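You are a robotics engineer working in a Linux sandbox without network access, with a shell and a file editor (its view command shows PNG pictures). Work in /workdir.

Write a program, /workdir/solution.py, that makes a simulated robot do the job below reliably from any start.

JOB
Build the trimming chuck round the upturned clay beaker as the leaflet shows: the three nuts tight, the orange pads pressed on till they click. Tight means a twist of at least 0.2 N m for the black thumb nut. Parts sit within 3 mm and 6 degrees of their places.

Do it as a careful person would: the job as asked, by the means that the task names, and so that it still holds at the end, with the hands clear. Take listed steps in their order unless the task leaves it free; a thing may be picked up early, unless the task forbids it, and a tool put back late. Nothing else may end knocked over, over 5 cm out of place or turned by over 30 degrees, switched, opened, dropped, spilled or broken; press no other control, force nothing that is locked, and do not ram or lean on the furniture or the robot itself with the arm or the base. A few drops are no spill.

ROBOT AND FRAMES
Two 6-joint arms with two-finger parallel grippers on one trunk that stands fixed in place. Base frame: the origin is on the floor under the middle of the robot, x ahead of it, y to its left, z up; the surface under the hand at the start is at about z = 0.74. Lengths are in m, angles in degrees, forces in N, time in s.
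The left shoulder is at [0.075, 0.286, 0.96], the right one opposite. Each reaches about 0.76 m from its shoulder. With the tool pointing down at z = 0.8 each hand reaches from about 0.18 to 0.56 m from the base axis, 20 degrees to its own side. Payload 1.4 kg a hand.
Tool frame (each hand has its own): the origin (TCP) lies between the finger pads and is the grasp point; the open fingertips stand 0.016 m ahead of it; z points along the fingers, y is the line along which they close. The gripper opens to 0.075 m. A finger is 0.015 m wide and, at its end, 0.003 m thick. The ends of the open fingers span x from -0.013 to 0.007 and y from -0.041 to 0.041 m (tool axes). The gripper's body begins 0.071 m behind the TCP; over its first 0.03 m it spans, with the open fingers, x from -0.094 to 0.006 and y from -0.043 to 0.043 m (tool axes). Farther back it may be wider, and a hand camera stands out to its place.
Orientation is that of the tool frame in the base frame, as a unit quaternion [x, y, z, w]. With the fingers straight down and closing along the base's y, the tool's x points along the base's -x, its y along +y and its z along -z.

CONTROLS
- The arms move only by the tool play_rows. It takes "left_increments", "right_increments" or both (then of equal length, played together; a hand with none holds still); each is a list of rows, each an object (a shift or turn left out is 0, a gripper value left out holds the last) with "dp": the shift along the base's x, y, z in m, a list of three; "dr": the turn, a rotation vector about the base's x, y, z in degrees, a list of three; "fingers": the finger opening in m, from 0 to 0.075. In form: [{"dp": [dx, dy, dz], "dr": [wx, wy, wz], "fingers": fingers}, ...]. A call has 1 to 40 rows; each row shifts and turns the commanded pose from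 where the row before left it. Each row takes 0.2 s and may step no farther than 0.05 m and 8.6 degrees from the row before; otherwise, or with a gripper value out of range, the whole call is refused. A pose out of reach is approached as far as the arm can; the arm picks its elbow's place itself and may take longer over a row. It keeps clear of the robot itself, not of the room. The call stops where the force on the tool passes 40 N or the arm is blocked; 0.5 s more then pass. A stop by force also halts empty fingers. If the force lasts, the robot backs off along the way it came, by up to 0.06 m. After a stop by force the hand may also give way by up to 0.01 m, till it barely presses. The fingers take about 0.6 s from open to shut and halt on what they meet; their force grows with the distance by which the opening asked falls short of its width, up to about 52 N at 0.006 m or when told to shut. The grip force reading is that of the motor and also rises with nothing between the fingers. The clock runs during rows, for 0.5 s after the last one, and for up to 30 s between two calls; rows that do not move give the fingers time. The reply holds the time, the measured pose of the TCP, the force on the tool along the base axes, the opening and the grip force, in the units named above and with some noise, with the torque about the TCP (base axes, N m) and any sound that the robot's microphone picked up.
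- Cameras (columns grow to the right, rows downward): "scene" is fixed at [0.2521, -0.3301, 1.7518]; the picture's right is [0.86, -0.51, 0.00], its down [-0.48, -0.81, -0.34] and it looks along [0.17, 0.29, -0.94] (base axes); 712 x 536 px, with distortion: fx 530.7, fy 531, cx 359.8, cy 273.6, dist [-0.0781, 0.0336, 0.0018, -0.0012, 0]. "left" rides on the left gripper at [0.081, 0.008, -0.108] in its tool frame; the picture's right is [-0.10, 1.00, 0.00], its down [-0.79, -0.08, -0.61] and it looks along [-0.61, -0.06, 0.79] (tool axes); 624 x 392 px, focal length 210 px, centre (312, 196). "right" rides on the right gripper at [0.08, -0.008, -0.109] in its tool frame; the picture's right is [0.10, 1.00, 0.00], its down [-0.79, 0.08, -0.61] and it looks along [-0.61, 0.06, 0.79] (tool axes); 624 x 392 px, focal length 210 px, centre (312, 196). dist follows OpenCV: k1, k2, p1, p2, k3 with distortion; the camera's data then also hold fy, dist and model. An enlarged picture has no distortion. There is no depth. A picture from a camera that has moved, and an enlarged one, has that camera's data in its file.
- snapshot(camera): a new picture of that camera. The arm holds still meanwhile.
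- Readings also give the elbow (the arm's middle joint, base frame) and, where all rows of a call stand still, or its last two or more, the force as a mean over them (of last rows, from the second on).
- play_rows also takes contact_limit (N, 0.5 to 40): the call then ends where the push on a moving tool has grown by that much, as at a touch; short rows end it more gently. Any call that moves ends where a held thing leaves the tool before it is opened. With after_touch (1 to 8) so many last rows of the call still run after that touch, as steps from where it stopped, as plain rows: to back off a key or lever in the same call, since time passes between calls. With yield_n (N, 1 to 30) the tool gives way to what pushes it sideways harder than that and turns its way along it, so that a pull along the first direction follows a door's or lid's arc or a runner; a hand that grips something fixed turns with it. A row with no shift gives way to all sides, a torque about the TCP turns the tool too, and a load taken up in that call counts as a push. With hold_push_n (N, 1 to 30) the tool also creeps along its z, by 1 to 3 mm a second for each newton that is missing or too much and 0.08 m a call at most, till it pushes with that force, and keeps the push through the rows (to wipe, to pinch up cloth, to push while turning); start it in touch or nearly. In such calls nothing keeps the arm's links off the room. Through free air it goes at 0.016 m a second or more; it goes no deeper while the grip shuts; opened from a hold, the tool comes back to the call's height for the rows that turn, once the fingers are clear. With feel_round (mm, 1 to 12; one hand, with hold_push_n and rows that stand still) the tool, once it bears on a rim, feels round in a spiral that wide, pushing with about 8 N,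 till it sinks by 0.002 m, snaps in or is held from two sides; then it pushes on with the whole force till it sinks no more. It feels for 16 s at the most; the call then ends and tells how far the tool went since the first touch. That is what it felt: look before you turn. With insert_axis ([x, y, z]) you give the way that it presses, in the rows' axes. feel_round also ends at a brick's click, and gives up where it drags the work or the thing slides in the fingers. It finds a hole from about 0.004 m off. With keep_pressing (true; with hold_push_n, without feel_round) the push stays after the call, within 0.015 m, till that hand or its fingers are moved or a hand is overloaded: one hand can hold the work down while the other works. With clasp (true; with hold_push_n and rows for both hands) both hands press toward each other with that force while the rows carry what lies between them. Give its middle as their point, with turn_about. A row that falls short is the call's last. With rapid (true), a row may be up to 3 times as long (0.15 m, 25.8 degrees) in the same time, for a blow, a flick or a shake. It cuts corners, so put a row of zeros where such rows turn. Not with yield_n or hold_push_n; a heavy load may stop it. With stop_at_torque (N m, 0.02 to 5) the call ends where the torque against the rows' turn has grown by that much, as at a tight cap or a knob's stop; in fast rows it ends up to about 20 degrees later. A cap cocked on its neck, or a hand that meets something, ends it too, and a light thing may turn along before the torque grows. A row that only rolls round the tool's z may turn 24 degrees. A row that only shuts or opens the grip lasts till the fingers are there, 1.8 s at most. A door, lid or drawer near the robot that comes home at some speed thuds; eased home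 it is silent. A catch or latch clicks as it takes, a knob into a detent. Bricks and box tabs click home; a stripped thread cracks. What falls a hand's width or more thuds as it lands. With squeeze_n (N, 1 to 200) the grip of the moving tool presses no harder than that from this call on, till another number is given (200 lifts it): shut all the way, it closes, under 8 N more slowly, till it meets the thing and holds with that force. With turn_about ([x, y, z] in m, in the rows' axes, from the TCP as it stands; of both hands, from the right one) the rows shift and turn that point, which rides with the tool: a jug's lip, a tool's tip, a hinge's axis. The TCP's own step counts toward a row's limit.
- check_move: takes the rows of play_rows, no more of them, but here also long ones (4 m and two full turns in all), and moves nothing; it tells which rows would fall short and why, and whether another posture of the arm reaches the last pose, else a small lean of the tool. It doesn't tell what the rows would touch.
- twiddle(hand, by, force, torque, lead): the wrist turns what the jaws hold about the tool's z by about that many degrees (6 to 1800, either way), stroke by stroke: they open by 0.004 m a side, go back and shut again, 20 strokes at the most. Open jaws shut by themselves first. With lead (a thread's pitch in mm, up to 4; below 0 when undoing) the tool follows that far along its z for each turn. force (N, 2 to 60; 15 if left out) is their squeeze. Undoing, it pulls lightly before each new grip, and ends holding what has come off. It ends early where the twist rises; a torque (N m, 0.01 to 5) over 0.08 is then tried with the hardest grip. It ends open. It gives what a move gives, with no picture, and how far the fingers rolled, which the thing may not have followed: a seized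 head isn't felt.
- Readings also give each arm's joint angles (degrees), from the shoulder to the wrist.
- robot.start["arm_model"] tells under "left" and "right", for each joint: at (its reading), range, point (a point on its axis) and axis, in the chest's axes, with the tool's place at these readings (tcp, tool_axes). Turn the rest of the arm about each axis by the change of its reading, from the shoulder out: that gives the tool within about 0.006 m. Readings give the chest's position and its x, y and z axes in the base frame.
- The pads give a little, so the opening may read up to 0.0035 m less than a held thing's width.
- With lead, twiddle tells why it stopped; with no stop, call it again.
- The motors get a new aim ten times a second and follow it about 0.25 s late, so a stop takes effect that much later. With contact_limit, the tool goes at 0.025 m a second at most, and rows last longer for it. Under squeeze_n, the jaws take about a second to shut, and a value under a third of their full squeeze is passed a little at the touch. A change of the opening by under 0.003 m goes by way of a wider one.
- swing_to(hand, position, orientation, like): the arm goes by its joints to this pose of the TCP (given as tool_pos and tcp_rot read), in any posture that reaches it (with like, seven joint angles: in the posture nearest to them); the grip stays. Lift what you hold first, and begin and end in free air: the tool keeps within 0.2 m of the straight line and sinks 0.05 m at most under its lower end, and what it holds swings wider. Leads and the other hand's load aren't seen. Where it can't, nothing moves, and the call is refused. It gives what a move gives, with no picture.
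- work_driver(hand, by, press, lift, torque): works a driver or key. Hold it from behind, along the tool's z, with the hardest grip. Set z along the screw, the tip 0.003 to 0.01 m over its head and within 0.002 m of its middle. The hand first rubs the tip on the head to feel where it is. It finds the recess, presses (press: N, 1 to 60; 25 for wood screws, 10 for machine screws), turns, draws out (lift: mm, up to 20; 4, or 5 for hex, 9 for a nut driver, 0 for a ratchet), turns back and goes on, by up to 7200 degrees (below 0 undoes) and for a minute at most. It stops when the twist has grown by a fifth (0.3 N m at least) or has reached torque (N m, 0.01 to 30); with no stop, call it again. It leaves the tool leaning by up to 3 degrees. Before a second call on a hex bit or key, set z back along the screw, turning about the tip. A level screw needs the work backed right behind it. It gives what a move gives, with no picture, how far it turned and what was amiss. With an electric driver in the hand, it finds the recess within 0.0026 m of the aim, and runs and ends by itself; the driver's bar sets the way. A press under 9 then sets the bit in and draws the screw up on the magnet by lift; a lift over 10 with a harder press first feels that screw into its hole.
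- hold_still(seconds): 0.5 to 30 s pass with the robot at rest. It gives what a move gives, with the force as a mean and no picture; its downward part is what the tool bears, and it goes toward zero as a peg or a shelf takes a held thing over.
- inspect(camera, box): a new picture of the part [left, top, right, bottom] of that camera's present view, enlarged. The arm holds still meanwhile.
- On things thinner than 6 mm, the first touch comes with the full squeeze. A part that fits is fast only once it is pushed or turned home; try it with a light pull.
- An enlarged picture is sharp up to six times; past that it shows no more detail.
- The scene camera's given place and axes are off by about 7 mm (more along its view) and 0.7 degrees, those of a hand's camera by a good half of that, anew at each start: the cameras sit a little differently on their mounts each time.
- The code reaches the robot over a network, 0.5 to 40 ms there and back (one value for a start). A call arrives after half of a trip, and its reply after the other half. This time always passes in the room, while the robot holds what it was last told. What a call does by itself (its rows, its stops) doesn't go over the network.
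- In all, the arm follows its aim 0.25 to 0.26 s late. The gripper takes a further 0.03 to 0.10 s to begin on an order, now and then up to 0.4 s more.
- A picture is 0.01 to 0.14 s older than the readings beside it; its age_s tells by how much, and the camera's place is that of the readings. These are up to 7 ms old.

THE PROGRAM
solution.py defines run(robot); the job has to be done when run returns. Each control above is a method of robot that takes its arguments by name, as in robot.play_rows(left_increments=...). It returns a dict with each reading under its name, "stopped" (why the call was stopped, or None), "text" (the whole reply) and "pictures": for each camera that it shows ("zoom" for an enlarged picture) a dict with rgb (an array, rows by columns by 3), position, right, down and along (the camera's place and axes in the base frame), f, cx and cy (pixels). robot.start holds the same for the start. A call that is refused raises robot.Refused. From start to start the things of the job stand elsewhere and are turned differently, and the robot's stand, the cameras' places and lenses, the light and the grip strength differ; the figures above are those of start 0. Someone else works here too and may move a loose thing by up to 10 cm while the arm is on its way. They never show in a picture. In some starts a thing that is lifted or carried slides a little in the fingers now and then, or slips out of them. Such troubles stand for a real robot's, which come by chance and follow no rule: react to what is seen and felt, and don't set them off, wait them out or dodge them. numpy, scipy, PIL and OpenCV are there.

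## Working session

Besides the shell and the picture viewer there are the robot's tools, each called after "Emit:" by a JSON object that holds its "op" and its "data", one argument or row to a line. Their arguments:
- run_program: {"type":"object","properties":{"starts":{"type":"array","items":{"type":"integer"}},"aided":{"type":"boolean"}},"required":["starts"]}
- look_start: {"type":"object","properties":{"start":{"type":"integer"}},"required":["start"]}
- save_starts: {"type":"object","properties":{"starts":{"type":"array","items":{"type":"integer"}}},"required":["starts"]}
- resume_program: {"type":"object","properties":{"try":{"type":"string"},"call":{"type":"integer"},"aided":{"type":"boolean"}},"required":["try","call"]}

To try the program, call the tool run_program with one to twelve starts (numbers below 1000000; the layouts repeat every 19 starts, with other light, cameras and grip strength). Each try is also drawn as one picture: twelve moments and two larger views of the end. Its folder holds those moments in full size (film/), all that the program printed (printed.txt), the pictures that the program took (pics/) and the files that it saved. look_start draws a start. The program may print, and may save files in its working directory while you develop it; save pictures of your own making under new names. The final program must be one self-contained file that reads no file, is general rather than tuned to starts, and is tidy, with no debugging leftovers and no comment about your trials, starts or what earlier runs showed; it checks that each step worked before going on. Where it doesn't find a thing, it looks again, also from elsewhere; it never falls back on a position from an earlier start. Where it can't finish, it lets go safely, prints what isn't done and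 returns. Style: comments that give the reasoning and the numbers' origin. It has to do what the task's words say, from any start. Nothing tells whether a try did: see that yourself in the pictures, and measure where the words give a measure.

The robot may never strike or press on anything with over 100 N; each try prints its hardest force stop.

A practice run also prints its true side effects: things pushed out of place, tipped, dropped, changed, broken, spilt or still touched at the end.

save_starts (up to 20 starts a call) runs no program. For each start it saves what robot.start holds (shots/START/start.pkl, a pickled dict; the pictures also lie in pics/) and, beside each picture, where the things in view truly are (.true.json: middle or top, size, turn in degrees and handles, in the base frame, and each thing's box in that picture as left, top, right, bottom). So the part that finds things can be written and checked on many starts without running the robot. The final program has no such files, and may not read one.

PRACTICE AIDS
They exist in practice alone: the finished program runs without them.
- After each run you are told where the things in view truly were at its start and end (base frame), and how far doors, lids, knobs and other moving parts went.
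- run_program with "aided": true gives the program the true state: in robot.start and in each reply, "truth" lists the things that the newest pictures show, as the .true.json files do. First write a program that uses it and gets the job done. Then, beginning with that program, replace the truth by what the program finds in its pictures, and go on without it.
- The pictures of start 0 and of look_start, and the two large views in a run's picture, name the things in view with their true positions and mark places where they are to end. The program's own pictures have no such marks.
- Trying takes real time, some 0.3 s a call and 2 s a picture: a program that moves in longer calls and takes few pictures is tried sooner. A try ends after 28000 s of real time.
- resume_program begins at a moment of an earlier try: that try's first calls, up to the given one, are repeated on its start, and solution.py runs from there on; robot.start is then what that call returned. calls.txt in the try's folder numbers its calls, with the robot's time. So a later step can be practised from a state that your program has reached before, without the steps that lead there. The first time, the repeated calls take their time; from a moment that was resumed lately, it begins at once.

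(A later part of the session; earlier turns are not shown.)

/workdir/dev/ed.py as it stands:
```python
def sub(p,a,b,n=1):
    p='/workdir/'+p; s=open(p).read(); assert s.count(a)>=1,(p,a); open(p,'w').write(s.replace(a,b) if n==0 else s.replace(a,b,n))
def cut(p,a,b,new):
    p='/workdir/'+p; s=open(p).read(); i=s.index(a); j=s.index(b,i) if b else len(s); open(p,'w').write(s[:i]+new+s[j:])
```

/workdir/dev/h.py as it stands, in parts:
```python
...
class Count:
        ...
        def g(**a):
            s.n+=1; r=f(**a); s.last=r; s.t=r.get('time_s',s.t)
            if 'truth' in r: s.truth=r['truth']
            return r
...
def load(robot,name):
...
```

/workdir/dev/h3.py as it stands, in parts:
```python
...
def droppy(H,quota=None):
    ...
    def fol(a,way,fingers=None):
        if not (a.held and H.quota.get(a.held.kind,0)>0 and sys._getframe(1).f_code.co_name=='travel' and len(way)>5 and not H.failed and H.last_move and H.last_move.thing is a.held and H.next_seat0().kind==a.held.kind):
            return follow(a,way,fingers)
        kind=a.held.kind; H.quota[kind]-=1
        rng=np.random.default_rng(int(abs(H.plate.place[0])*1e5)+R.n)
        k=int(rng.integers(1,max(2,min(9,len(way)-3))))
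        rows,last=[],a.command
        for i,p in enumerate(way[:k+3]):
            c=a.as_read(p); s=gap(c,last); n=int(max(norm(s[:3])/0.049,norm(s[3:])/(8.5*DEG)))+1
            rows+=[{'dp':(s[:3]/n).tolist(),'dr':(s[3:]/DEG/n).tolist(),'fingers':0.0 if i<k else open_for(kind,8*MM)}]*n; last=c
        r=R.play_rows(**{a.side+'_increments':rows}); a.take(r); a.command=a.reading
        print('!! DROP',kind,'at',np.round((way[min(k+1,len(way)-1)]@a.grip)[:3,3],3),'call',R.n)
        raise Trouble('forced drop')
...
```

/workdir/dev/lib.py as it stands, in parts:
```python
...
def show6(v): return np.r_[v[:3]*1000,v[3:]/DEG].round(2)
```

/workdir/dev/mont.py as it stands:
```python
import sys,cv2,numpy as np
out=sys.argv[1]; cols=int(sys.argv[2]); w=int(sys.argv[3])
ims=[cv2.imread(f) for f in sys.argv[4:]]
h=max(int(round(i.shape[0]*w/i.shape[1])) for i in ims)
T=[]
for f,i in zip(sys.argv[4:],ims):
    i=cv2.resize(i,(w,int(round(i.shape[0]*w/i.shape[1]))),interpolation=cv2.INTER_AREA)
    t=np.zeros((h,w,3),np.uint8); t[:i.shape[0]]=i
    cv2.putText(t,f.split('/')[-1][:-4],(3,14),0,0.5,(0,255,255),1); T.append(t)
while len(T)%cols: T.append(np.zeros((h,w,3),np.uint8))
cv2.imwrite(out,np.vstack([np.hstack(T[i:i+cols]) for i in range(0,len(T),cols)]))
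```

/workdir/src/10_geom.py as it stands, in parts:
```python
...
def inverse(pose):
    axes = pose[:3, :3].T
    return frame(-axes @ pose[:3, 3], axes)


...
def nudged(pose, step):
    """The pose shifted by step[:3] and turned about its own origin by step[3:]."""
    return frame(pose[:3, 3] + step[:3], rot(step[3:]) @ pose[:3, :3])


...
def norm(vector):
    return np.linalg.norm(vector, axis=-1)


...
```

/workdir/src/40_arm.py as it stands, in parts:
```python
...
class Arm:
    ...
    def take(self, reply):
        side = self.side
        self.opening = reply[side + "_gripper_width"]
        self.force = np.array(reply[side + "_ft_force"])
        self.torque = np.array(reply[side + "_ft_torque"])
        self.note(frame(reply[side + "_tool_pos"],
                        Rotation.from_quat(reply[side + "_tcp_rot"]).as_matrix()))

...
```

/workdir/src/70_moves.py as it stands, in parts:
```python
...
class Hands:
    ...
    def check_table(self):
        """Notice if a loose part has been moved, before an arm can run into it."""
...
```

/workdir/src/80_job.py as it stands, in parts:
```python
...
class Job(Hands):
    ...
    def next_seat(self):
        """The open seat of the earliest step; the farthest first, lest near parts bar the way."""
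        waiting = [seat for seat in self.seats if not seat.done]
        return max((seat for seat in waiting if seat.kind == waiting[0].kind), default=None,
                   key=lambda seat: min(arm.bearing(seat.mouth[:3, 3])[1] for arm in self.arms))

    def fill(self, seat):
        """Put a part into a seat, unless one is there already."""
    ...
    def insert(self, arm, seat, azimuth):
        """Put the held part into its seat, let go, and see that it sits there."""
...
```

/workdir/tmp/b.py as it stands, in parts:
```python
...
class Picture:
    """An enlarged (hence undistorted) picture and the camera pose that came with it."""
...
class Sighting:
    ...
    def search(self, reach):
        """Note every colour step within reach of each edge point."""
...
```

View /workdir/runs/036_start3/film.png

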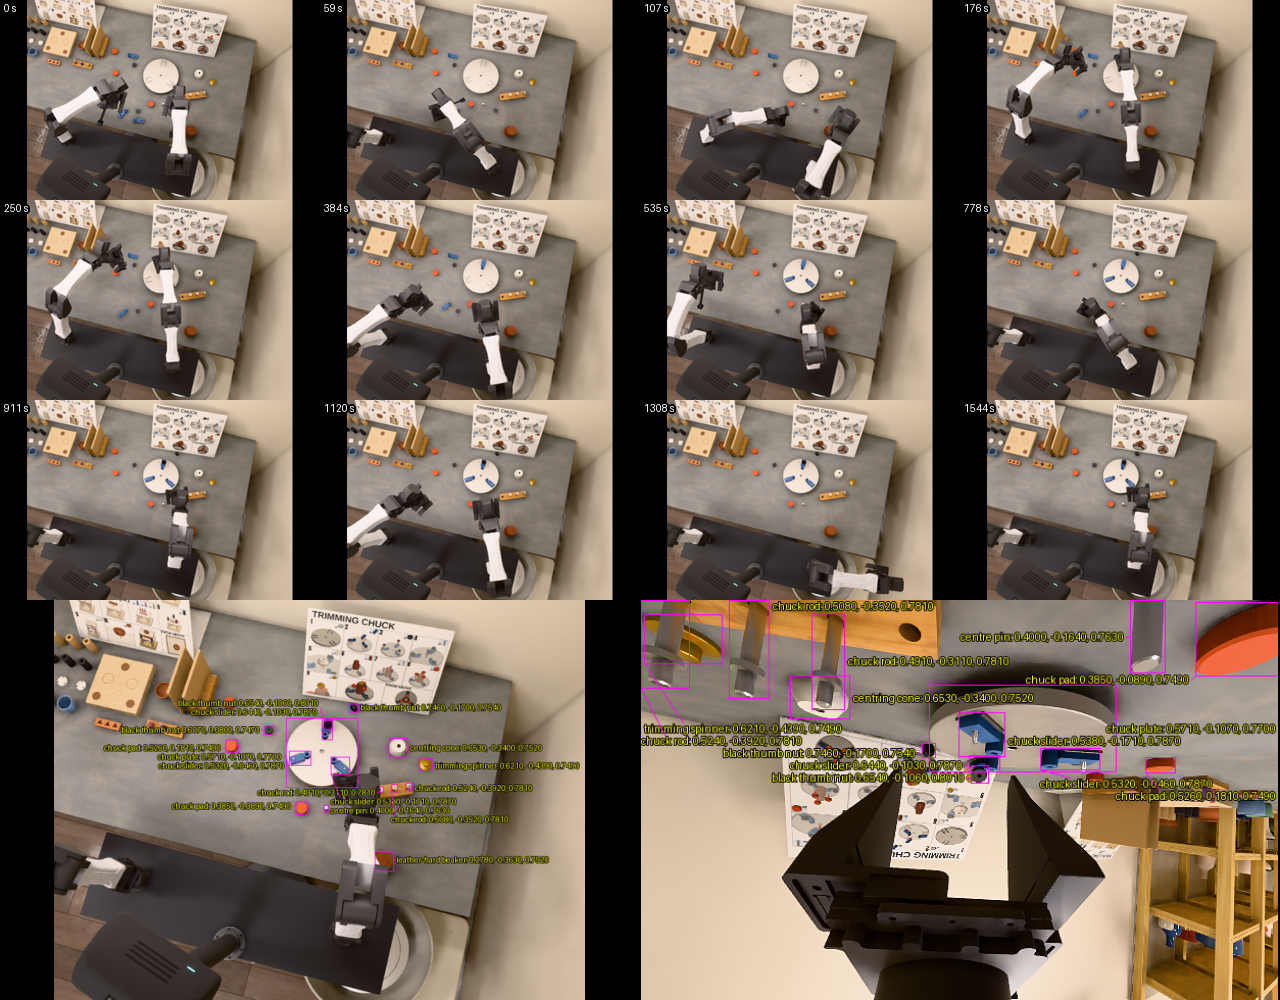

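```bash
cd /workdir; grep -v -E "^SAVED|stops so far|find\[|lead" runs/036_start3/log.txt | awk '/^plan nut 4.42/{p=1} p' | head -22 | sed -E 's/ +/ /g' | cut -c1-200; echo ...; grep -v -E "^SAVED|stops so far|find\[|lead" runs/036_start3/log.txt | awk '/^plan nut 5.04/{p=1} p' | head -26 | sed -E 's/ +/ /g' | cut -c1-200; echo ...;  grep -v -E "^SAVED|stops so far|find\[|lead" runs/036_start3/log.txt | awk '/^plan nut 6.43/{p=1} p' | head -12 | sed -E 's/ +/ /g' | cut -c1-200
```

```text
plan nut 4.42 right 45 -20 5 (0, 0) [ 0.36 -0.25 0.74] [ 0.64 -0.1 0.79]
[794] look {'nut': 0.67} rd[-1.03 0.33 -2.87 0.26 0.38 0.01] nutd[ 3.01 -2.6 0.05 -0.02 -0.01 -0.04]
[796] look {'nut': 0.67} rd[ 0.36 0.05 -0.59 0.37 -0.54 -0.01] nutd[ 0.92 -0.2 0.03 -0.03 0.05 -0.01]
[798] look {'nut': 0.65} rd[-0.93 0.27 -0.04 -0.22 -0.47 -0.02] nutd[ 2.84 -1.06 0. 0.04 0.07 -0.24]
[802] look {'nut': 0.89} rd[ 0.73 1.07 0.82 0.15 -0.21 0.21] nutd[ 2.82 0.37 25.17 -0.34 1.1 0.11]
[806] look {'plate': 0.84} ld[-0.86 0.29 -0.17 0.15 -0.38 0.25] rd[-1.65 -1.36 -0.11 0.26 0.1 -0.74]
[808] look {'nut': 0.83} ld[0.26 0.26 0.23 0.02 0.05 0.06] rd[-0.29 0.21 0.08 0.03 -0.05 0.1 ] nutd[267.49 151.53 51.44 0.99 -1.01 24.13]
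[811] look {'nut': 0.88} ld[-0.18 0.03 0.15 0.02 0.05 0.01] rd[-0.23 -0.33 0.22 -0.12 -0.27 -0.43] nutd[ 1.94 1.18 -13.62 -0.54 -0.26 0.28]
 at [ 1.3 15.3] 0.2 lag [ 0.2 -0.5 -0.1]
[814] look {'nut': 0.86} ld[-0.12 0.04 0.15 0.03 0.02 0.04] rd[ 0.3 -0.4 -0.03 -0.04 -0.08 0.03] nutd[ 2.04 1.9 0.93 0.04 -0.15 0.33]
 at [ 1.8 16.2] 0.3 lag [1. 0.7 0.9]
[817] look {'nut': 0.86} ld[-0.08 -0.02 0.12 0.01 0. 0.03] rd[-0.17 -0.26 0.13 0.02 0.08 0.12] nutd[-0.19 -0.09 0.13 0.04 0.1 0.14]
 at [ 1.6 16.3] 0.2 lag [1.2 0.6 0.9]
 lowered 8.6 [3.4 0.9 5. ]
[823] look {'nut': 0.84} ld[-0.14 -0.03 0.19 -0.01 0.02 -0.01] rd[-0.43 -0.09 0.34 0.18 -0.02 -0.31] nutd[ 2.15 0.34 -7.1 0.41 -0.83 -0.19]
 at [3.8 9.2] 1.0 lag [3.9 0.9 5.2]
[826] look {'nut': 0.88} ld[-0.09 -0.01 0.09 0.01 0.01 0.03] rd[ 0.22 0.86 -1.05 -0.12 0.02 -0.04] nutd[-2.53 -0.47 3. -0.33 0.72 0.3 ]
 at [ 1.2 12.2] 0.3 lag [ 0.6 -0.1 -1.7]
[829] look {'nut': 0.85} ld[-0.07 0.01 0.08 0.01 0.01 0.03] rd[-0.37 0.38 0.13 0.02 -0.12 -0. ] nutd[-0.8 -0.23 1.87 0.01 -0.12 0.01]
 at [ 0.4 14.1] 0.4 lag [ 0.4 -0.2 -1.1]
 lowered 8.6 [2. 0.6 3.4]
[834] look {'nut': 0.85} ld[-0.12 -0.04 0.08 0.01 0.01 0.01] rd[-0.55 0.42 0.34 -0.07 -0.05 0.06] nutd[ 1.53 0.87 -5.06 -0.05 -0.02 0.38]
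...
plan nut 5.04 right 51 80 40 (0, 0) [0.29 0.05 0.74] [ 0.64 -0.1 0.79]
[1294] look {'nut': 0.77} rd[ 0.22 -0.21 -2.43 0.05 -0.6 -0.01] nutd[-0.55 1.47 0.06 -0.01 0.04 -0.03]
[1296] look {'nut': 0.87} rd[ 0.54 0.03 -0.95 0.07 -0.56 -0.01] nutd[-1.44 0.49 0.06 -0.01 0.06 -0. ]
[1298] look {'nut': 0.86} rd[-0.23 0.27 -0.64 -0.05 -0.19 -0. ] nutd[ 0.6 -0.61 0.05 0.01 0.04 -0.09]
[1302] look {'nut': 0.93} rd[0. 0. 0. 0. 0. 0.] nutd[ 0.79 1.24 26.12 0.1 0.25 0.03]
[1306] look {'plate': 0.9} ld[-1.11 0.48 -0.28 -0.05 -0.26 0. ] rd[-1.52 -0.64 -0.14 0.12 -0.34 -0.29]
[1308] look {'nut': 0.89} ld[-0.04 0.04 0.3 0.05 0.01 -0. ] rd[-0.08 -0.04 0.11 0.04 -0.07 -0.03] nutd[ 345.77 -156.84 48.98 -0.11 -0.64 -40.05]
[1311] look {'nut': 0.86} ld[-0.06 0.11 0.03 0.01 -0.01 -0.03] rd[ 0.03 0.11 0.18 -0.02 -0.14 0.06] nutd[ 2.15 0.44 -10.33 -0.01 -0.13 0.07]
 at [ 0.7 17.2] 0.4 lag [0.5 0.1 1.5]
 lowered 9.9 [0.5 0.3 3.2]
 lowered 9.3 [2.8 0.5 5.1]
[1318] look {'nut': 0.88} ld[ 0. 0.21 0.03 0.02 -0.02 0.01] rd[-0.15 0.25 0.02 -0.04 -0.16 0. ] nutd[ 2.35 0.8 -7.87 0.06 -0.73 0.03]
 at [3.2 9.3] 1.1 lag [3.2 0.7 5. ]
[1321] look {'nut': 0.89} ld[ 0. 0.11 0.03 0.01 0. -0. ] rd[-0.11 0.68 -0.99 0.3 -0.07 0.13] nutd[-3.47 0.49 1.62 -0.07 1.25 0.19]
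 at [ 1.4 11. ] 0.1 lag [-0.2 0.5 -2.6]
[1324] look {'nut': 0.87} ld[-0.01 0.06 0.04 0. 0. 0. ] rd[-0.18 0.6 0.03 -0.06 0.03 0.01] nutd[ 0.49 -0.15 3.45 -0.04 -0.14 -0.06]
 at [ 1.2 14.4] 0.0 lag [ 0.3 0.5 -0.6]
[1327] look {'nut': 0.87} ld[-0.03 0.04 0.04 0. 0. 0.01] rd[-0.06 0.38 -0.08 0.09 -0.05 0.01] nutd[-0.44 -0.44 -0.62 0.04 0.13 -0.31]
 at [ 0.8 13.8] 0.1 lag [ 0.1 0.3 -1. ]
 lowered 8.7 [1.8 0.8 3.9]
[1332] look {'nut': 0.88} ld[-0.03 -0. 0.04 -0. -0. 0. ] rd[ 0.02 -0.14 0.27 0. -0.06 -0.01] nutd[ 2.95 0.61 -4.65 0.2 -0.92 0.01]
 at [2.9 9.1] 0.8 lag [2.2 1.3 4. ]
[1335] look {'nut': 0.86} ld[-0.02 0.05 0.05 0.01 0.01 0.01] rd[ 0.31 -0.17 -0.16 0.3 -0.13 0.02] nutd[-1.7 -0.22 4.91 0.14 0.48 0.04]
 at [ 1.4 14. ] 0.5 lag [ 0.3 1. -0.8]
[1338] look {'nut': 0.88} ld[-0.02 0.03 0.02 0.01 0.01 0. ] rd[ 0.01 -0.09 0.24 0.04 0.03 -0.07] nutd[-0.51 -1.42 0.94 -0.39 0.26 -0.17]
 at [ 0.5 15. ] 0.1 lag [ 0.4 0. -0.3]
...
plan nut 6.43 right 54 5 -5 (0, 0) [ 0.62 -0.11 0.8 ] [ 0.64 -0.1 0.79]
[1669] look {'nut': 0.32} rd[0. 0. 0. 0. 0. 0.] nutd[0. 0. 0. 0. 0. 0.]
!! nut 1: the nut is not where it should be
[1770] look {'plate': 0.88} ld[-0.64 0.01 0.3 -0.02 0.05 0.07]
[1772] look {'plate': 0.84} rd[-5.27 1.37 0.59 0.41 -0.73 -0.38]
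[1849] look {'nut': 0.39} rd[0. 0. 0. 0. 0. 0.] nutd[0. 0. 0. 0. 0. 0.]
[1849] look {'nut': 0.49} rd[0. 0. 0. 0. 0. 0.] nutd[0. 0. 0. 0. 0. 0.]
[1849] look {'nut': 0.43} rd[0. 0. 0. 0. 0. 0.] nutd[0. 0. 0. 0. 0. 0.]
[1849] look {'nut': 0.4} rd[0. 0. 0. 0. 0. 0.] nutd[0. 0. 0. 0. 0. 0.]
[1849] look {'nut': 0.05} rd[0. 0. 0. 0. 0. 0.] nutd[0. 0. 0. 0. 0. 0.]
[1849] look {'nut': 0.06} rd[0. 0. 0. 0. 0. 0.] nutd[0. 0. 0. 0. 0. 0.]
[1849] look {'nut': 0.17} rd[0. 0. 0. 0. 0. 0.] nutd[0. 0. 0. 0. 0. 0.]
```

```bash
cd /workdir; grep -v -E "^SAVED|stops so far|find\[|lead" runs/036_start3/log.txt | awk '/^plan nut 4.42/{p=1} p' | awk '/^!!/{print; exit} 1' | grep -v "look" | sed -E 's/ +/ /g' | cut -c1-100 | tr '\n' ';'; echo; grep -v -E "^SAVED|stops so far|find\[|lead" runs/036_start3/log.txt | awk '/^plan nut 4.42/{p=1} p' | awk '/^!!/{print; exit} 1' | tail -8 | cut -c1-200; ls runs/036_start3/L08*.jpg runs/036_start3/L09*.jpg | tr '\n' ' ' | sed 's#runs/036_start3/##g'; cd runs/036_start3; python ../../dev/mont.py /workdir/tmp/m.jpg 1 1250 L0817.jpg L0823.jpg L0834.jpg
```

```text
plan nut 4.42 right 45 -20 5 (0, 0) [ 0.36 -0.25 0.74] [ 0.64 -0.1 0.79]; at [ 1.3 15.3] 0.2 lag [ 0.2 -0.5 -0.1]; at [ 1.8 16.2] 0.3 lag [1. 0.7 0.9]; at [ 1.6 16.3] 0.2 lag [1.2 0.6 0.9]; lowered 8.6 [3.4 0.9 5. ]; at [3.8 9.2] 1.0 lag [3.9 0.9 5.2]; at [ 1.2 12.2] 0.3 lag [ 0.6 -0.1 -1.7]; at [ 0.4 14.1] 0.4 lag [ 0.4 -0.2 -1.1]; lowered 8.6 [2. 0.6 3.4]; at [2.1 9.1] 0.4 lag [2.3 0.6 3.6]; at [ 0.5 12.8] 0.4 lag [ 0.5 0.1 -1.4]; lowered 7.9 [1.5 0.8 4.1]; at [1.6 9.3] 0.6 lag [1.9 1. 4.4]; at [ 0.8 12.3] 0.5 lag [-0. 0.2 -1.7]; lowered 8.9 [2.9 0.5 5.4]; at [3.3 9.5] 0.9 lag [3.3 0.4 5.4]; at [ 0.4 12.9] 0.3 lag [ 0.3 -0.1 -1.6]; lowered 8.9 [1.5 0.4 4.9]; at [1.1 9.9] 0.4 lag [2.1 0.5 5.3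]; at [ 1.7 13.2] 0.2 lag [ 0.8 -0. -1.2]; at [ 0.5 14.1] 0.6 lag [ 0.2 -0.1 -0.9]; lowered 9.2 [1.2 0.8 3.9]; lowered 9.3 [2.5 0.6 5.5]; at [3.4 9.5] 1.3 lag [3. 0.8 5.7]; at [ 1.1 14. ] 0.0 lag [ 0.1 0.5 -0.8]; at [ 1. 17.6] 0.3 lag [0.6 0.4 1.6]; at [ 1. 17.5] 0.2 lag [0.5 0.5 1.6]; lowered 9.2 [2.1 0.1 5. ]; lowered 9.8 [2.9 0.2 5.9]; at [4.3 9.6] 1.5 lag [3.7 0.2 5.9]; at [ 0.8 14.7] 0.3 lag [ 0.2 -0.5 0.2]; lowered 8.5 [2.7 0.5 5.8]; at [2.5 8.9] 0.9 lag [3. 0.4 6.1];!! nut 1: the nut is not where it should be;
   at [4.3 9.6] 1.5 lag [3.7 0.2 5.9]
[891] look {'nut': 0.83} ld[-0.07 -0.02 -0.    0.01 -0.    0.02] rd[ 0.58  0.5  -0.77 -0.08 -0.06 -0.1 ] nutd[-3.51 -0.55  5.11 -0.42  1.28  0.34]
   at [ 0.8 14.7] 0.3 lag [ 0.2 -0.5  0.2]
   lowered 8.5 [2.7 0.5 5.8]
[897] look {'nut': 0.88} ld[-0.06 -0.02  0.03 -0.   -0.01  0.01] rd[-0.57  0.22  0.03 -0.07 -0.08 -0.06] nutd[ 1.63  1.08 -5.83  0.65 -0.59  0.31]
   at [2.5 8.9] 0.9 lag [3.  0.4 6.1]
[902] look {'nut': 0.25} ld[0. 0. 0. 0. 0. 0.] rd[0. 0. 0. 0. 0. 0.] nutd[0. 0. 0. 0. 0. 0.]
!! nut 1: the nut is not where it should be
L0802.jpg L0806.jpg L0808.jpg L0811.jpg L0814.jpg L0817.jpg L0823.jpg L0826.jpg L0829.jpg L0834.jpg L0837.jpg L0842.jpg L0845.jpg L0850.jpg L0853.jpg L0858.jpg L0861.jpg L0864.jpg L0871.jpg L0874.jpg L0877.jpg L0880.jpg L0888.jpg L0891.jpg L0897.jpg L0902.jpg 
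```

View /workdir/tmp/m.jpg

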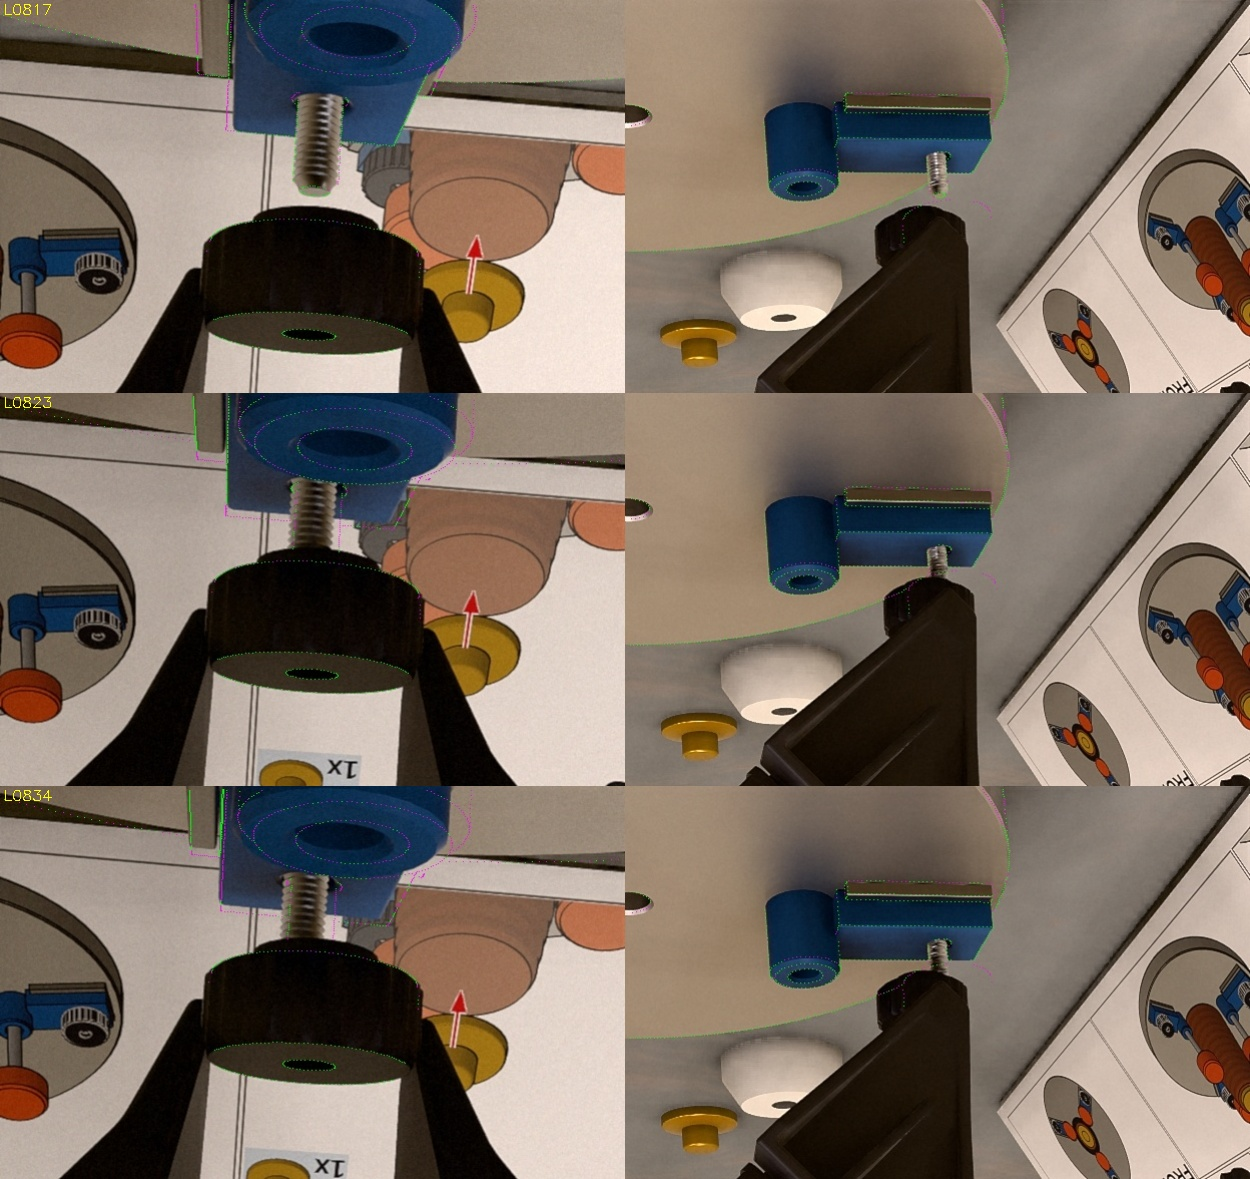

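```bash
cd /workdir; python - <<'E'
import glob,re
rows=[]
for f in sorted(glob.glob('runs/03*/log.txt')+glob.glob('runs/02[5-9]*/log.txt')):
    L=open(f).read().split('\n'); cur=None
    for l in L:
        if l.startswith('plan'):
            cur=None
            if l.startswith('plan nut'): p=l.split(); cur=dict(pitch=p[4],low=[],at=[])
        elif cur is not None:
            if l.startswith('   lowered'): cur['low'].append(l.split()[1])
            if l.startswith('   at'): cur['at'].append(re.findall(r'[-\d.]+',l)[1])
            if l.startswith('   final') or l.startswith('!! nut'):
                if cur['low']: rows.append((int(cur['pitch']),f.split('/')[1],cur['low'],cur['at'][-1],re.findall(r'\[(.*?)\]',l)[:1]))
                cur=None
for r in sorted(rows):
    if r[0]>=39 or len(r[2])>1: print(*r)
import numpy as np
for lo,hi in((0,25),(25,39),(39,70)):
    v=[float(r[3]) for r in rows if lo<=r[0]<hi]; print(lo,hi,len(v),np.percentile(v,[0,10,50,90,100]))
E
```

```text
12 026_start7 ['10.4', '5.7'] 6.6 ['1.  6.6']
21 036_start2 ['10.2', '5.0'] 5.8 ['1.1 6.7']
27 026_start18 ['10.6', '4.6'] 6.1 ['1.  7.1']
33 030_start23 ['12.2', '5.5'] 6.1 ['0.8 6.8']
39 032_start25 ['4.1'] 5.9 ['0. 6.']
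39 036_start1 ['4.0'] 5.7 ['0.4 6.5']
42 026_start1 ['6.5'] 6.8 ['0.1 6.4']
42 026_start18 ['4.5'] 5.9 ['0.3 6.5']
42 026_start18 ['5.4'] 5.9 ['0.2 6.6']
42 030_start36 ['4.8'] 5.3 ['0.9 7.1']
42 030_start37 ['5.1'] 4.8 ['0.3 7. ']
42 030_start37 ['6.1'] 6.6 ['0.3 7. ']
42 032_start32 ['5.2'] 5.4 ['0.3 6.3']
45 030_start21 ['11.7', '10.6', '9.4', '4.9'] 5.9 ['1.1 6.4']
45 030_start22 ['3.3'] 5.6 ['0.3 6. ']
45 032_start27 ['5.7'] 6.4 ['0.7 7.4']
45 036_start2 ['4.9'] 5.2 ['0.2 6.5']
45 036_start3 ['8.6', '8.6', '7.9', '8.9', '8.9', '9.2', '9.3', '9.2', '9.8', '8.5'] 8.9 []
48 032_start31 ['4.9'] 4.8 ['0.5 6.4']
51 026_start1 ['5.7'] 6.4 ['0.6 6.9']
51 030_start24 ['11.3', '11.4', '10.5', '11.6', '11.2', '4.7'] 6.4 ['0.9 7.4']
51 030_start34 ['10.7', '11.1', '5.4'] 7. ['0.3 7.3']
51 036_start1 ['5.7'] 6.7 ['0.2 7.1']
51 036_start3 ['9.9', '9.3', '8.7', '8.7', '9.1', '9.0'] 9. []
0 25 22 [5.   5.7  6.25 6.89 7.6 ]
25 39 17 [4.8  5.08 6.1  6.78 7.2 ]
39 70 20 [4.8  5.16 5.9  7.19 9.  ]
```

```bash
cd /workdir; cat src/20_fit.py; grep -m2 MISSING runs/036_start3/log.txt; grep -n "SAVED" runs/036_start3/log.txt | head -12 | tr '\n' ' '
```

```text
# ---------------------------------------------------------------- fitting shapes to pictures

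class Picture:
    """An enlarged (hence undistorted) picture and the camera pose that came with it."""

    def __init__(self, data):
        self.rgb = np.ascontiguousarray(data["rgb"])
        self.f = float(data["f"])
        self.centre = np.array([data["cx"], data["cy"]]) - 0.5  # pixel indices, not corners
        u, _, vt = np.linalg.svd(np.array([data["right"], data["down"], data["along"]]).T)
        self.given = frame(data["position"], u @ vt)
        self.size = np.array(self.rgb.shape[1::-1])
        # The root lifts edges between dark things (nut, fingers) nearer to those of light ones.
        self.tone = cv2.GaussianBlur(16 * np.sqrt(self.rgb.astype(np.float32) + 8), (0, 0), 0.8)

    def grain(self):
        """Which way edges run; doubled angles count alike from either side and cancel clutter."""
        dx, dy = (cv2.Sobel(self.tone, cv2.CV_32F, *d, scale=1 / 8) for d in ((1, 0), (0, 1)))
        xx, xy, yy = (dx * dx).sum(2), (dx * dy).sum(2), (dy * dy).sum(2)
        grain = np.dstack([xx - yy, 2 * xy]) / (xx + yy + (2 * Sighting.FAINT) ** 2)[..., None]
        return 2 * cv2.GaussianBlur(grain, (0, 0), 2)   # an edge two pixels off still counts

    def project(self, camera, points):
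        local = carry(inverse(camera), points)
        depth = np.maximum(local[..., 2], 1e-3)
        return local[..., :2] / depth[..., None] * self.f + self.centre, depth

    def rays(self, camera, pixels):
        flat = (np.asarray(pixels, float) - self.centre) / self.f
        return np.concatenate([flat, np.ones_like(flat[..., :1])], -1) @ camera[:3, :3].T

    def ground(self, camera, pixels, height):
        """Where the rays through pixels meet the level plane at that height."""
        rays = self.rays(camera, pixels)
        return camera[:3, 3] + rays * ((height - camera[2, 3]) / rays[..., 2])[..., None]

    def inside(self, pixels, border=3):
        return ((pixels >= border) & (pixels < self.size - border)).all(-1)

    def steps(self, pixels, normals, reach):
        """Strength of the colour step at each whole offset up to reach along the normals."""
        offsets = np.arange(-reach - 1, reach + 2)
        line = pixels[:, None] + offsets[None, :, None] * normals[:, None]
        along = normals[:, None, ::-1] * [1, -1]
        colour = sum(cv2.remap(self.tone, (line + k * along).astype(np.float32), None,
                               cv2.INTER_LINEAR, borderMode=cv2.BORDER_REPLICATE)
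                     for k in (-1.5, 0, 1.5)) / 3
        return norm(colour[:, 2:] - colour[:, :-2]) / 2


class Unknown:
    """A pose to be fitted: its first guess within its parent, and the doubt (covariance) of that."""

    def __init__(self, guess, doubt=None, parent=None):
        self.local = self.guess = guess
        self.doubt = self.spread = doubt
        self.parent = parent

    @property
    def pose(self):
        return self.parent.pose @ self.local if self.parent else self.local

    def chain(self):
        """This pose and those it rides on, as far as they are free to change."""
        return ([] if self.doubt is None else [self]) + (self.parent.chain() if self.parent else [])


def doubt(shift, turn):
    """Covariance of a pose from its likely error in millimetres and degrees."""
    error = np.r_[np.broadcast_to(shift, 3) * MM, np.broadcast_to(turn, 3) * DEG]
    return np.diag(error ** 2 + 1e-12)


class Sighting:
    """One shape in one picture: ties the pose of a camera to the pose of a thing."""

    FAINT = 2.2  # colour step per pixel that the grain of a picture seldom reaches

    def __init__(self, picture, camera, shape, thing, blockers=lambda: ()):
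        self.picture, self.camera, self.shape, self.thing = picture, camera, shape, thing
        self.blockers = blockers
        self.count, self.matched = 0, 0

    def trace(self, spacing=4.0):
        """Lay out the edge points that should be visible at the present poses."""
        picture, camera, pose = self.picture, self.camera.pose, self.thing.pose
        eye = camera[:3, 3]
        step = spacing * norm(pose[:3, 3] - eye) / picture.f
        local, tangents = self.shape.edges(carry(inverse(pose), eye), step)
        points = carry(pose, local)
        pixels, depth = picture.project(camera, points)
        ahead = picture.project(camera, points + 1e-4 * tangents @ pose[:3, :3].T)[0]
        keep = picture.inside(pixels) & (depth > 0.075)    # any nearer, small flaws of a shape loom large
        blockers = [(self.shape.solids, pose, -0.05 * MM), *self.blockers()]
        keep[keep] = ~hidden(points[keep], eye, blockers)
        self.local, self.pixels = local[keep], pixels[keep]
        self.normals = unit(ahead - pixels)[keep][:, ::-1] * [1, -1]
        self.count = len(self.local)

    def search(self, reach):
        """Note every colour step within reach of each edge point."""
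        self.trace()
        self.matched = 0
        if self.count:
            steps = self.picture.steps(self.pixels, self.normals, reach + 1)
            before, here, after = steps[:, :-2], steps[:, 1:-1], steps[:, 2:]
            peak = (here >= before) & (here > after) & (here > self.FAINT)
            bend = np.minimum(before - 2 * here + after, -1e-6)
            self.offsets = np.arange(-reach, reach + 1) + np.clip((before - after) / bend / 2, -1, 1)
            self.worth = peak * here ** 2 / (here ** 2 + (2 * self.FAINT) ** 2)

    def moved(self):
        """How far each point has gone along its normal since it was traced."""
        pixels = self.picture.project(self.camera.pose, carry(self.thing.pose, self.local))[0]
        return ((pixels - self.pixels) * self.normals).sum(1)

    def blur(self):
        """The likely error (pixels) of the worst placed point."""
        unknowns = list(dict.fromkeys(self.thing.chain() + self.camera.chain()))
        slopes = self.slopes(unknowns)
        return np.sqrt(((slopes @ block_diag(*(u.spread for u in unknowns))) * slopes).sum(1).max())

    def misses(self, width):
        """Each point's distance (pixels) from its likeliest step, and the trust in that pairing."""
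        miss = self.offsets - self.moved()[:, None]
        trust = self.worth / (1 + (miss / width) ** 2) ** 2
        best = np.arange(self.count), trust.argmax(1)
        return miss[best], trust[best]

    def slopes(self, unknowns):
        """How far each point moves along its normal as each of the unknowns is nudged."""
        camera = self.camera.pose
        points = carry(self.thing.pose, self.local)
        local = carry(inverse(camera), points)
        radial = (self.normals * local[:, :2]).sum(1) / local[:, 2]
        pull = np.c_[self.normals, -radial] * (self.picture.f / local[:, 2:]) @ camera[:3, :3].T
        slopes = np.zeros((self.count, len(unknowns), 6))
        for sign, end in ((1, self.thing), (-1, self.camera)):
            for link in end.chain():
                axes = link.parent.pose[:3, :3] if link.parent else np.eye(3)
                lever = np.cross(points - link.pose[:3, 3], pull)
                slopes[:, unknowns.index(link)] += sign * np.c_[pull @ axes, lever @ axes]
        return slopes.reshape(self.count, -1)

    @property
    def share(self):
        return self.matched / max(self.count, 1)


def solve(sightings, pairing):
    """One Gauss-Newton step for all poses; pairing gives a sighting's misses and their weights."""
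    unknowns = list(dict.fromkeys(u for s in sightings for u in s.thing.chain() + s.camera.chain()))
    normal = block_diag(*(np.linalg.inv(u.doubt) for u in unknowns))
    force = normal @ np.concatenate([gap(u.guess, u.local) for u in unknowns])
    for sighting in (s for s in sightings if s.count):
        miss, weight = pairing(sighting)
        slopes = sighting.slopes(unknowns)
        normal += slopes.T @ (slopes * weight[:, None])
        force += slopes.T @ (weight * miss)
    scale = np.outer(*[np.diag(normal) ** -0.5] * 2)
    spread = np.linalg.inv(normal * scale) * scale
    step = spread @ force
    for i, unknown in enumerate(unknowns):
        own = slice(6 * i, 6 * i + 6)
        unknown.local, unknown.spread = nudged(unknown.local, step[own]), spread[own, own]


def adjust(sightings, widths=(6, 3, 1.5, 1.0)):
    """Fit all poses at once: robust least squares on the edges, from coarse to fine."""
    def pairing(sighting):
        miss, trust = sighting.misses(width)
        sighting.matched = int(((np.abs(miss) < 1.5) & (trust > 0.02)).sum())
        # Neighbouring points share their errors, so some ten count as one.
        return miss, trust / (10 * (0.4 * width) ** 2)

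    for width in widths:
        for sighting in sightings:
            sighting.search(int(2.5 * width + 2))
        for _ in range(4):
            solve(sightings, pairing)


def align(sightings):
    """Bring each shape roughly onto its picture, searching as far as its doubt calls for."""
    def pairing(sighting):
        wanted = shifts.get(sighting)
        if wanted is None:
            return np.zeros(sighting.count), np.zeros(sighting.count)
        return sighting.normals @ wanted - sighting.moved(), np.full(sighting.count, 0.3 / sighting.count)

    shifts = {}
    for sighting in sightings:
        sighting.trace(spacing=6.0)
        if sighting.count >= 8:
            shift, score = best_shift(sighting, int(min(3 * sighting.blur() + 6, 200)))
            if score > 0.25:
                shifts[sighting] = shift
    for _ in range(2):
        solve(sightings, pairing)


def best_shift(sighting, reach):
    """The picture shift (pixels) that lays a shape best on edges running its way, and how well."""
    sighting.trace(spacing=6.0)
    if sighting.count < 8:
        return np.zeros(2), 0.0
    normals = sighting.normals
    field = np.pad(sighting.picture.grain, ((reach, reach), (reach, reach), (0, 0)))
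    wanted = np.c_[normals[:, 0] ** 2 - normals[:, 1] ** 2, 2 * normals.prod(1)].astype(np.float32)
    score = np.zeros((2 * reach + 1, 2 * reach + 1), np.float32)
    for (x, y), way in zip(sighting.pixels.round().astype(int), wanted):
        score += field[y:y + 2 * reach + 1, x:x + 2 * reach + 1] @ way
    y, x = np.unravel_index(score.argmax(), score.shape)
    return np.array([x, y]) - reach, float(score.max()) / sighting.count
MISSING {} cal [array([-0.54,  1.86,  3.33]), array([-1.55,  2.24, -4.  ])]
MISSING {} cal [array([-0.54,  1.86,  3.33]), array([-1.55,  2.24, -4.  ])]
21:SAVED s_036_start3_103 at call 103 37:SAVED s_036_start3_120 at call 120 53:SAVED s_036_start3_198 at call 198 133:SAVED s_036_start3_346 at call 346 149:SAVED s_036_start3_426 at call 426 190:SAVED s_036_start3_493 at call 493 203:SAVED s_036_start3_513 at call 513 220:SAVED s_036_start3_593 at call 593 251:SAVED s_036_start3_645 at call 645 271:SAVED s_036_start3_685 at call 685 285:SAVED s_036_start3_707 at call 707 300:SAVED s_036_start3_783 at call 783 
```

```bash
cd /workdir; ls runs/036_start3 | grep -v -E "^(L|N|M)[0-9]" ; ls runs/036_start3/pics | wc -l; ls runs/036_start3/pics | sed -n '1,6p;700,704p'; sed -n 783,824p runs/036_start3/calls.txt | cut -c1-140; du -sh runs; df -h /workdir | tail -1
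```

```text
calls.txt
film
film.png
log.txt
pics
printed.txt
solution.py
5452
000_left.json
000_left.png
000_right.json
000_right.png
000_scene.json
000_scene.png
1257_zoom.png
1258_zoom.json
1258_zoom.png
1259_zoom.json
1259_zoom.png
783 524.3 s inspect
784 526.2 s inspect
785 526.3 s inspect
786 526.4 s inspect
787 526.6 s inspect
788 526.7 s inspect
789 526.8 s inspect
790 526.9 s inspect
791 527.0 s inspect
792 527.2 s inspect
793 534.8 s play_rows
794 534.8 s inspect
795 536.5 s play_rows
796 536.5 s inspect
797 537.9 s play_rows
798 537.9 s inspect
799 538.9 s play_rows
800 540.0 s play_rows
801 541.7 s play_rows
802 541.7 s inspect
803 546.0 s play_rows
804 549.0 s play_rows
805 549.0 s inspect
806 549.1 s inspect
807 549.3 s inspect
808 549.4 s inspect
809 550.9 s play_rows
810 550.9 s inspect
811 550.9 s inspect
812 552.1 s play_rows
813 552.1 s inspect
814 552.1 s inspect
815 553.3 s play_rows
816 553.3 s inspect
817 553.4 s inspect
818 555.0 s play_rows
819 556.3 s play_rows
820 557.6 s play_rows
821 558.9 s play_rows
822 558.9 s inspect
823 559.0 s inspect
824 560.3 s play_rows
12G	runs
/dev/vda        252G   20G   62G  24% /
```

```bash
cd /workdir; cat runs/036_start3/pics/806_zoom.json | tr -d ' \n' | cut -c1-600; echo; cat > dev/rp.py <<'E'
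"""offline replay of a run from a saved state, on its recorded pictures"""
from h import *
import h
h.KEEP=False
class Desync(BaseException): pass
class Tape:
    Refused=KeyError
    def __init__(s,run,n):
        s.dir=f'/workdir/runs/{run}'; s.n=n; s.start=None; s.H=None
        s.calls={int(l.split()[0]):l.split()[3] for l in open(s.dir+'/calls.txt') if l[0].isdigit()}
    def step(s,kind):
        s.n+=1
        if s.calls.get(s.n)!=kind: raise Desync(f'{s.n}: wanted {kind}')
    def pic(s,n,rgb=True):
        d=json.load(open(f'{s.dir}/pics/{n:03d}_zoom.json')); d['rgb']=cv2.imread(f'{s.dir}/pics/{n:03d}_zoom.png')[...,::-1] if rgb else np.zeros((4,4,3),np.uint8); return d
    def inspect(s,camera,box):
        s.step('inspect'); return {'pictures':{'zoom':s.pic(s.n)}}
    def play_rows(s,**a):
        s.step('play_rows'); side='left' if 'left_increments' in a else 'right'; arm=s.H.arms[side=='right']; pose=arm.command
        w=arm.opening
        for r in a[side+'_increments']:
            pose=nudged(pose,np.r_[r['dp'],np.array(r['dr'])*DEG]); w=r.get('fingers',w)
        if w==0: w=GRIPS[(arm.held or s.H.last_move.thing).kind][0]*MM
        n=s.n+1
        while s.calls.get(n)=='inspect':
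            p=Picture(s.pic(n,False)).given@inverse(arm.given_mount)
            if norm(p[:3,3]-pose[:3,3])<0.03: pose=p; break
            n+=1
        return {side+'_gripper_width':w,side+'_ft_force':[0,0,0],side+'_ft_torque':[0,0,0],side+'_tool_pos':pose[:3,3],side+'_tcp_rot':Rotation.from_matrix(pose[:3,:3]).as_quat(),'text':'','stopped':None}
def replay(run,n):
    os.makedirs('/workdir/tmp/rp',exist_ok=True); os.chdir('/workdir/tmp/rp')
    T=Tape(run,n); H=load(T,f's_{run}_{n}'); T.H=H; return H
E
cd dev; python - <<'E'
from rp import *
H=replay('036_start3',783)
st=H.eyes.study
def f(P,w,*a,**k):
    a_=H.arms[1]; s0=np.sqrt(np.diag(a_.spread)); r=st(P,w,*a,**k)
    if H.robot.n>792: print('      sd',show6(s0),'err',show6(gap(a_.pose,a_.reading)),[[(t.kind,s.count,round(s.share,2)) for t,s in g.items() if s.count] for g in H.eyes.last[0]])
    if H.robot.n>820: raise Desync
    return r
H.eyes.study=f
try: H.check_table(); H.fill(H.next_seat())
except Desync as e: print(e)
E
```

```text
{"position":[0.1578,-0.2113,2.17],"right":[0.2546,-0.967,0.0],"down":[-0.9538,-0.2512,-0.1647],"along":[0.1592,0.0419,-0.9863],"f":3702.9,"cx":46.9,"cy":655.7,"age_s":0.111}

[784] look {'cone': 1.0} coned[0. 0. 0. 0. 0. 0.]
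[785] look {'pad': None} padd[0. 0. 0. 0. 0. 0.]
[786] look {'pad': 0.99} padd[0. 0. 0. 0. 0. 0.]
[787] look {'pad': None} padd[0. 0. 0. 0. 0. 0.]
[788] look {'spinner': 0.92} spinnerd[0. 0. 0. 0. 0. 0.]
[789] look {'nut': 1.0} nutd[0. 0. 0. 0. 0. 0.]
[790] look {'nut': 0.95} nutd[0. 0. 0. 0. 0. 0.]Traceback (most recent call last):
  File "<stdin>", line 10, in <module>
  File "/workdir/src/70_moves.py", line 249, in check_table
    picture = self.eyes.shoot(None, thing.middle, thing.shape.reach + 10 * MM)
  File "/workdir/src/60_eyes.py", line 57, in shoot
    picture = self.enlarge(name, [*(middle - half), *(middle + half)])
  File "/workdir/src/60_eyes.py", line 40, in enlarge
    data = self.robot.inspect(camera=name, box=[int(round(v)) for v in box])["pictures"]["zoom"]
           ~~~~~~~~~~~~~~~~~~^^^^^^^^^^^^^^^^^^^^^^^^^^^^^^^^^^^^^^^^^^^^^^^
  File "/workdir/dev/h.py", line 17, in g
    s.n+=1; r=f(**a); s.last=r; s.t=r.get('time_s',s.t)
              ~^^^^^
  File "/workdir/dev/rp.py", line 17, in inspect
    s.step('inspect'); return {'pictures':{'zoom':s.pic(s.n)}}
                                                  ~~~~~^^^^^
  File "/workdir/dev/rp.py", line 15, in pic
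    d=json.load(open(f'{s.dir}/pics/{n:03d}_zoom.json')); d['rgb']=cv2.imread(f'{s.dir}/pics/{n:03d}_zoom.png')[...,::-1] if rgb else np.zeros((4,4,3),np.uint8); return d
                ~~~~^^^^^^^^^^^^^^^^^^^^^^^^^^^^^^^^^^^
FileNotFoundError: [Errno 2] No such file or directory: '/workdir/runs/036_start3/pics/791_zoom.json'
```

```bash
cd /workdir; python - <<'E'
import glob,re
L=[l.split() for l in open('runs/036_start3/calls.txt')]
print(L[:3])
ins=[int(l[0]) for l in L if l[0].isdigit() and l[3]=='inspect']
f=sorted(int(re.search(r'(\d+)_zoom',x).group(1)) for x in glob.glob('runs/036_start3/pics/*_zoom.json'))
print(len(ins),len(f),ins[:30],f[:30],ins[-3:],f[-3:])
for n in (100,500,1000): print(ins[n:n+12],f[n:n+12])
E
```

```text
[['1', '4.8', 's', 'play_rows'], ['2', '8.4', 's', 'play_rows'], ['3', '8.4', 's', 'inspect']]
2723 2723 [3, 4, 5, 8, 9, 10, 11, 12, 13, 14, 15, 16, 17, 18, 19, 20, 21, 22, 23, 24, 25, 26, 27, 28, 29, 30, 31, 32, 33, 34] [4, 5, 6, 9, 10, 11, 12, 13, 14, 15, 16, 17, 18, 19, 20, 21, 23, 24, 25, 26, 27, 28, 29, 30, 31, 32, 33, 34, 35, 36] [3219, 3220, 3222] [3280, 3281, 3284]
[111, 112, 113, 114, 115, 117, 123, 124, 125, 126, 127, 128] [117, 118, 119, 120, 121, 124, 132, 133, 134, 135, 136, 137]
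[714, 715, 716, 717, 718, 719, 720, 721, 722, 723, 724, 725] [754, 755, 756, 757, 758, 759, 760, 761, 762, 763, 764, 765]
[1334, 1335, 1337, 1338, 1343, 1344, 1346, 1347, 1353, 1354, 1358, 1359] [1384, 1385, 1387, 1388, 1393, 1394, 1396, 1397, 1403, 1404, 1408, 1409]
```

```bash
cd /workdir; python - <<'E'
import sys; sys.path.insert(0,'dev')
from ed import *
sub('dev/rp.py',"if l[0].isdigit()}\n","if l[0].isdigit()}\n        f=sorted(int(os.path.basename(x).split('_')[0]) for x in glob.glob(s.dir+'/pics/*_zoom.json')); s.file=dict(zip([k for k,v in s.calls.items() if v=='inspect'],f))\n")
sub('dev/rp.py',"        d=json.load(","        n=s.file[n]; d=json.load(")
E
cat > tmp/q.py <<'E'
import sys; sys.path.insert(0,'/workdir/dev')
from rp import *
H=replay('036_start3',783)
st=H.eyes.study
def f(P,w,*a,**k):
    a_=H.arms[1]; s0=np.sqrt(np.diag(a_.spread)); r=st(P,w,*a,**k)
    if H.robot.n>792: print('      sd',show6(s0),'err',show6(gap(a_.pose,a_.reading)),[[(t.kind,s.count,round(s.share,2)) for t,s in g.items() if s.count] for g in H.eyes.last[0]])
    if H.robot.n>820: raise Desync
    return r
H.eyes.study=f
try: H.check_table(); H.fill(H.next_seat())
except Desync as e: print(e)
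E
python tmp/q.py | tail -24 | sed -E 's/ +/ /g'; cd tmp/rp; python ../../dev/mont.py ../m.jpg 1 1250 L0806.jpg L0808.jpg L0811.jpg
```

```text
[787] look {'pad': 0.89} padd[0. 0. 0. 0. 0. 0.]
[788] look {'spinner': 0.94} spinnerd[0. 0. 0. 0. 0. 0.]
[789] look {'nut': 0.98} nutd[0. 0. 0. 0. 0. 0.]
[790] look {'nut': 0.98} nutd[0. 0. 0. 0. 0. 0.]
[791] look {'nut': 0.86} nutd[0. 0. 0. 0. 0. 0.]
[792] look {'pin': 0.64} pind[0. 0. 0. 0. 0. 0.]
plan nut 4.42 right 45 -20 5 (0, 0) [ 0.36 -0.25 0.74] [ 0.64 -0.1 0.79]
[794] look {'nut': 0.68} rd[-1.03 0.33 -2.89 0.25 0.39 0.01] nutd[ 2.95 -2.6 0.05 -0.02 -0.01 -0.03]
 sd [1.76 1.32 1.45 0.37 0.4 0.36] err [-21.02 -3.56 8.98 2.65 -2.36 -0.17] [[('nut', 168, 0.0)]]
[796] look {'nut': 0.66} rd[ 0.36 0.05 -0.57 0.38 -0.55 -0.01] nutd[ 0.97 -0.2 0.03 -0.03 0.05 -0.02]
 sd [1.74 1.3 0.94 0.32 0.33 0.36] err [-20.96 -3.74 9.03 2.93 -2.99 -0.16] [[('nut', 326, 0.0)]]
[798] look {'nut': 0.66} rd[-0.91 0.24 -0.08 -0.22 -0.38 -0.02] nutd[ 2.63 -0.99 0.01 0.04 0.06 -0.2 ]
 sd [1.63 1.25 0.76 0.24 0.25 0.36] err [-22.01 -3.67 9.2 2.58 -3.31 -0.18] [[('nut', 329, 0.0)]]
[802] look {'nut': 0.9} rd[ 0.77 1.07 0.93 0.15 -0.24 0.21] nutd[ 3.12 0.28 25.2 -0.35 1.13 -0.06]
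 sd [1.4 1.2 0.96 0.29 0.29 0.36] err [-20.33 -2.52 10.71 2.63 -3.33 0.02] [[('nut', 221, 0.0), ('plate', 111, 0.0)]]
[806] look {'plate': 0.84} ld[-0.86 0.29 -0.17 0.15 -0.38 0.25] rd[-1.66 -1.36 -0.12 0.27 0.1 -0.74]
 sd [1.28 1.3 1.31 0.36 0.37 0.36] err [-24.93 1.49 6.95 2.8 -1.96 -0.85] [[('plate', 349, 0.0), ('slider', 184, 0.0)], [('plate', 439, 0.0), ('slider', 157, 0.0), ('slider', 127, 0.0), ('slider', 130, 0.0)]]
[808] look {'nut': 0.84} ld[0.26 0.26 0.23 0.02 0.05 0.06] rd[-0.27 0.22 0.08 0.03 -0.05 0.1 ] nutd[267.52 151.57 51.38 1. -1.03 24.13]
 sd [0.42 0.16 0.2 0.09 0.12 0.18] err [-25.2 1.71 7.03 2.83 -2.01 -0.74] [[('nut', 220, 0.0), ('plate', 59, 0.0), ('slider', 34, 0.0)], [('nut', 33, 0.0), ('plate', 281, 0.0), ('slider', 255, 0.0)]]
[811] look {'nut': 0.87} ld[-0.25 0.02 0.1 0.01 0.04 0.01] rd[-0.18 0.04 0.19 -0.1 -0.27 -0.14] nutd[ 1.94 1.58 -13.64 -0.51 -0.26 0.56]
 sd [0.63 0.53 0.54 0.17 0.18 0.22] err [-25.52 1.77 7.14 2.7 -2.28 -0.82] [[('nut', 255, 0.0), ('plate', 410, 0.0), ('slider', 448, 0.0)], [('nut', 31, 0.0), ('plate', 308, 0.0), ('slider', 264, 0.0)]]
 at [ 0.9 15.2] 0.2 lag [-0. -0.5 -0.1]
 lowered 16.2 [1.3 1.4 4. ]
813: wanted play_rows
```

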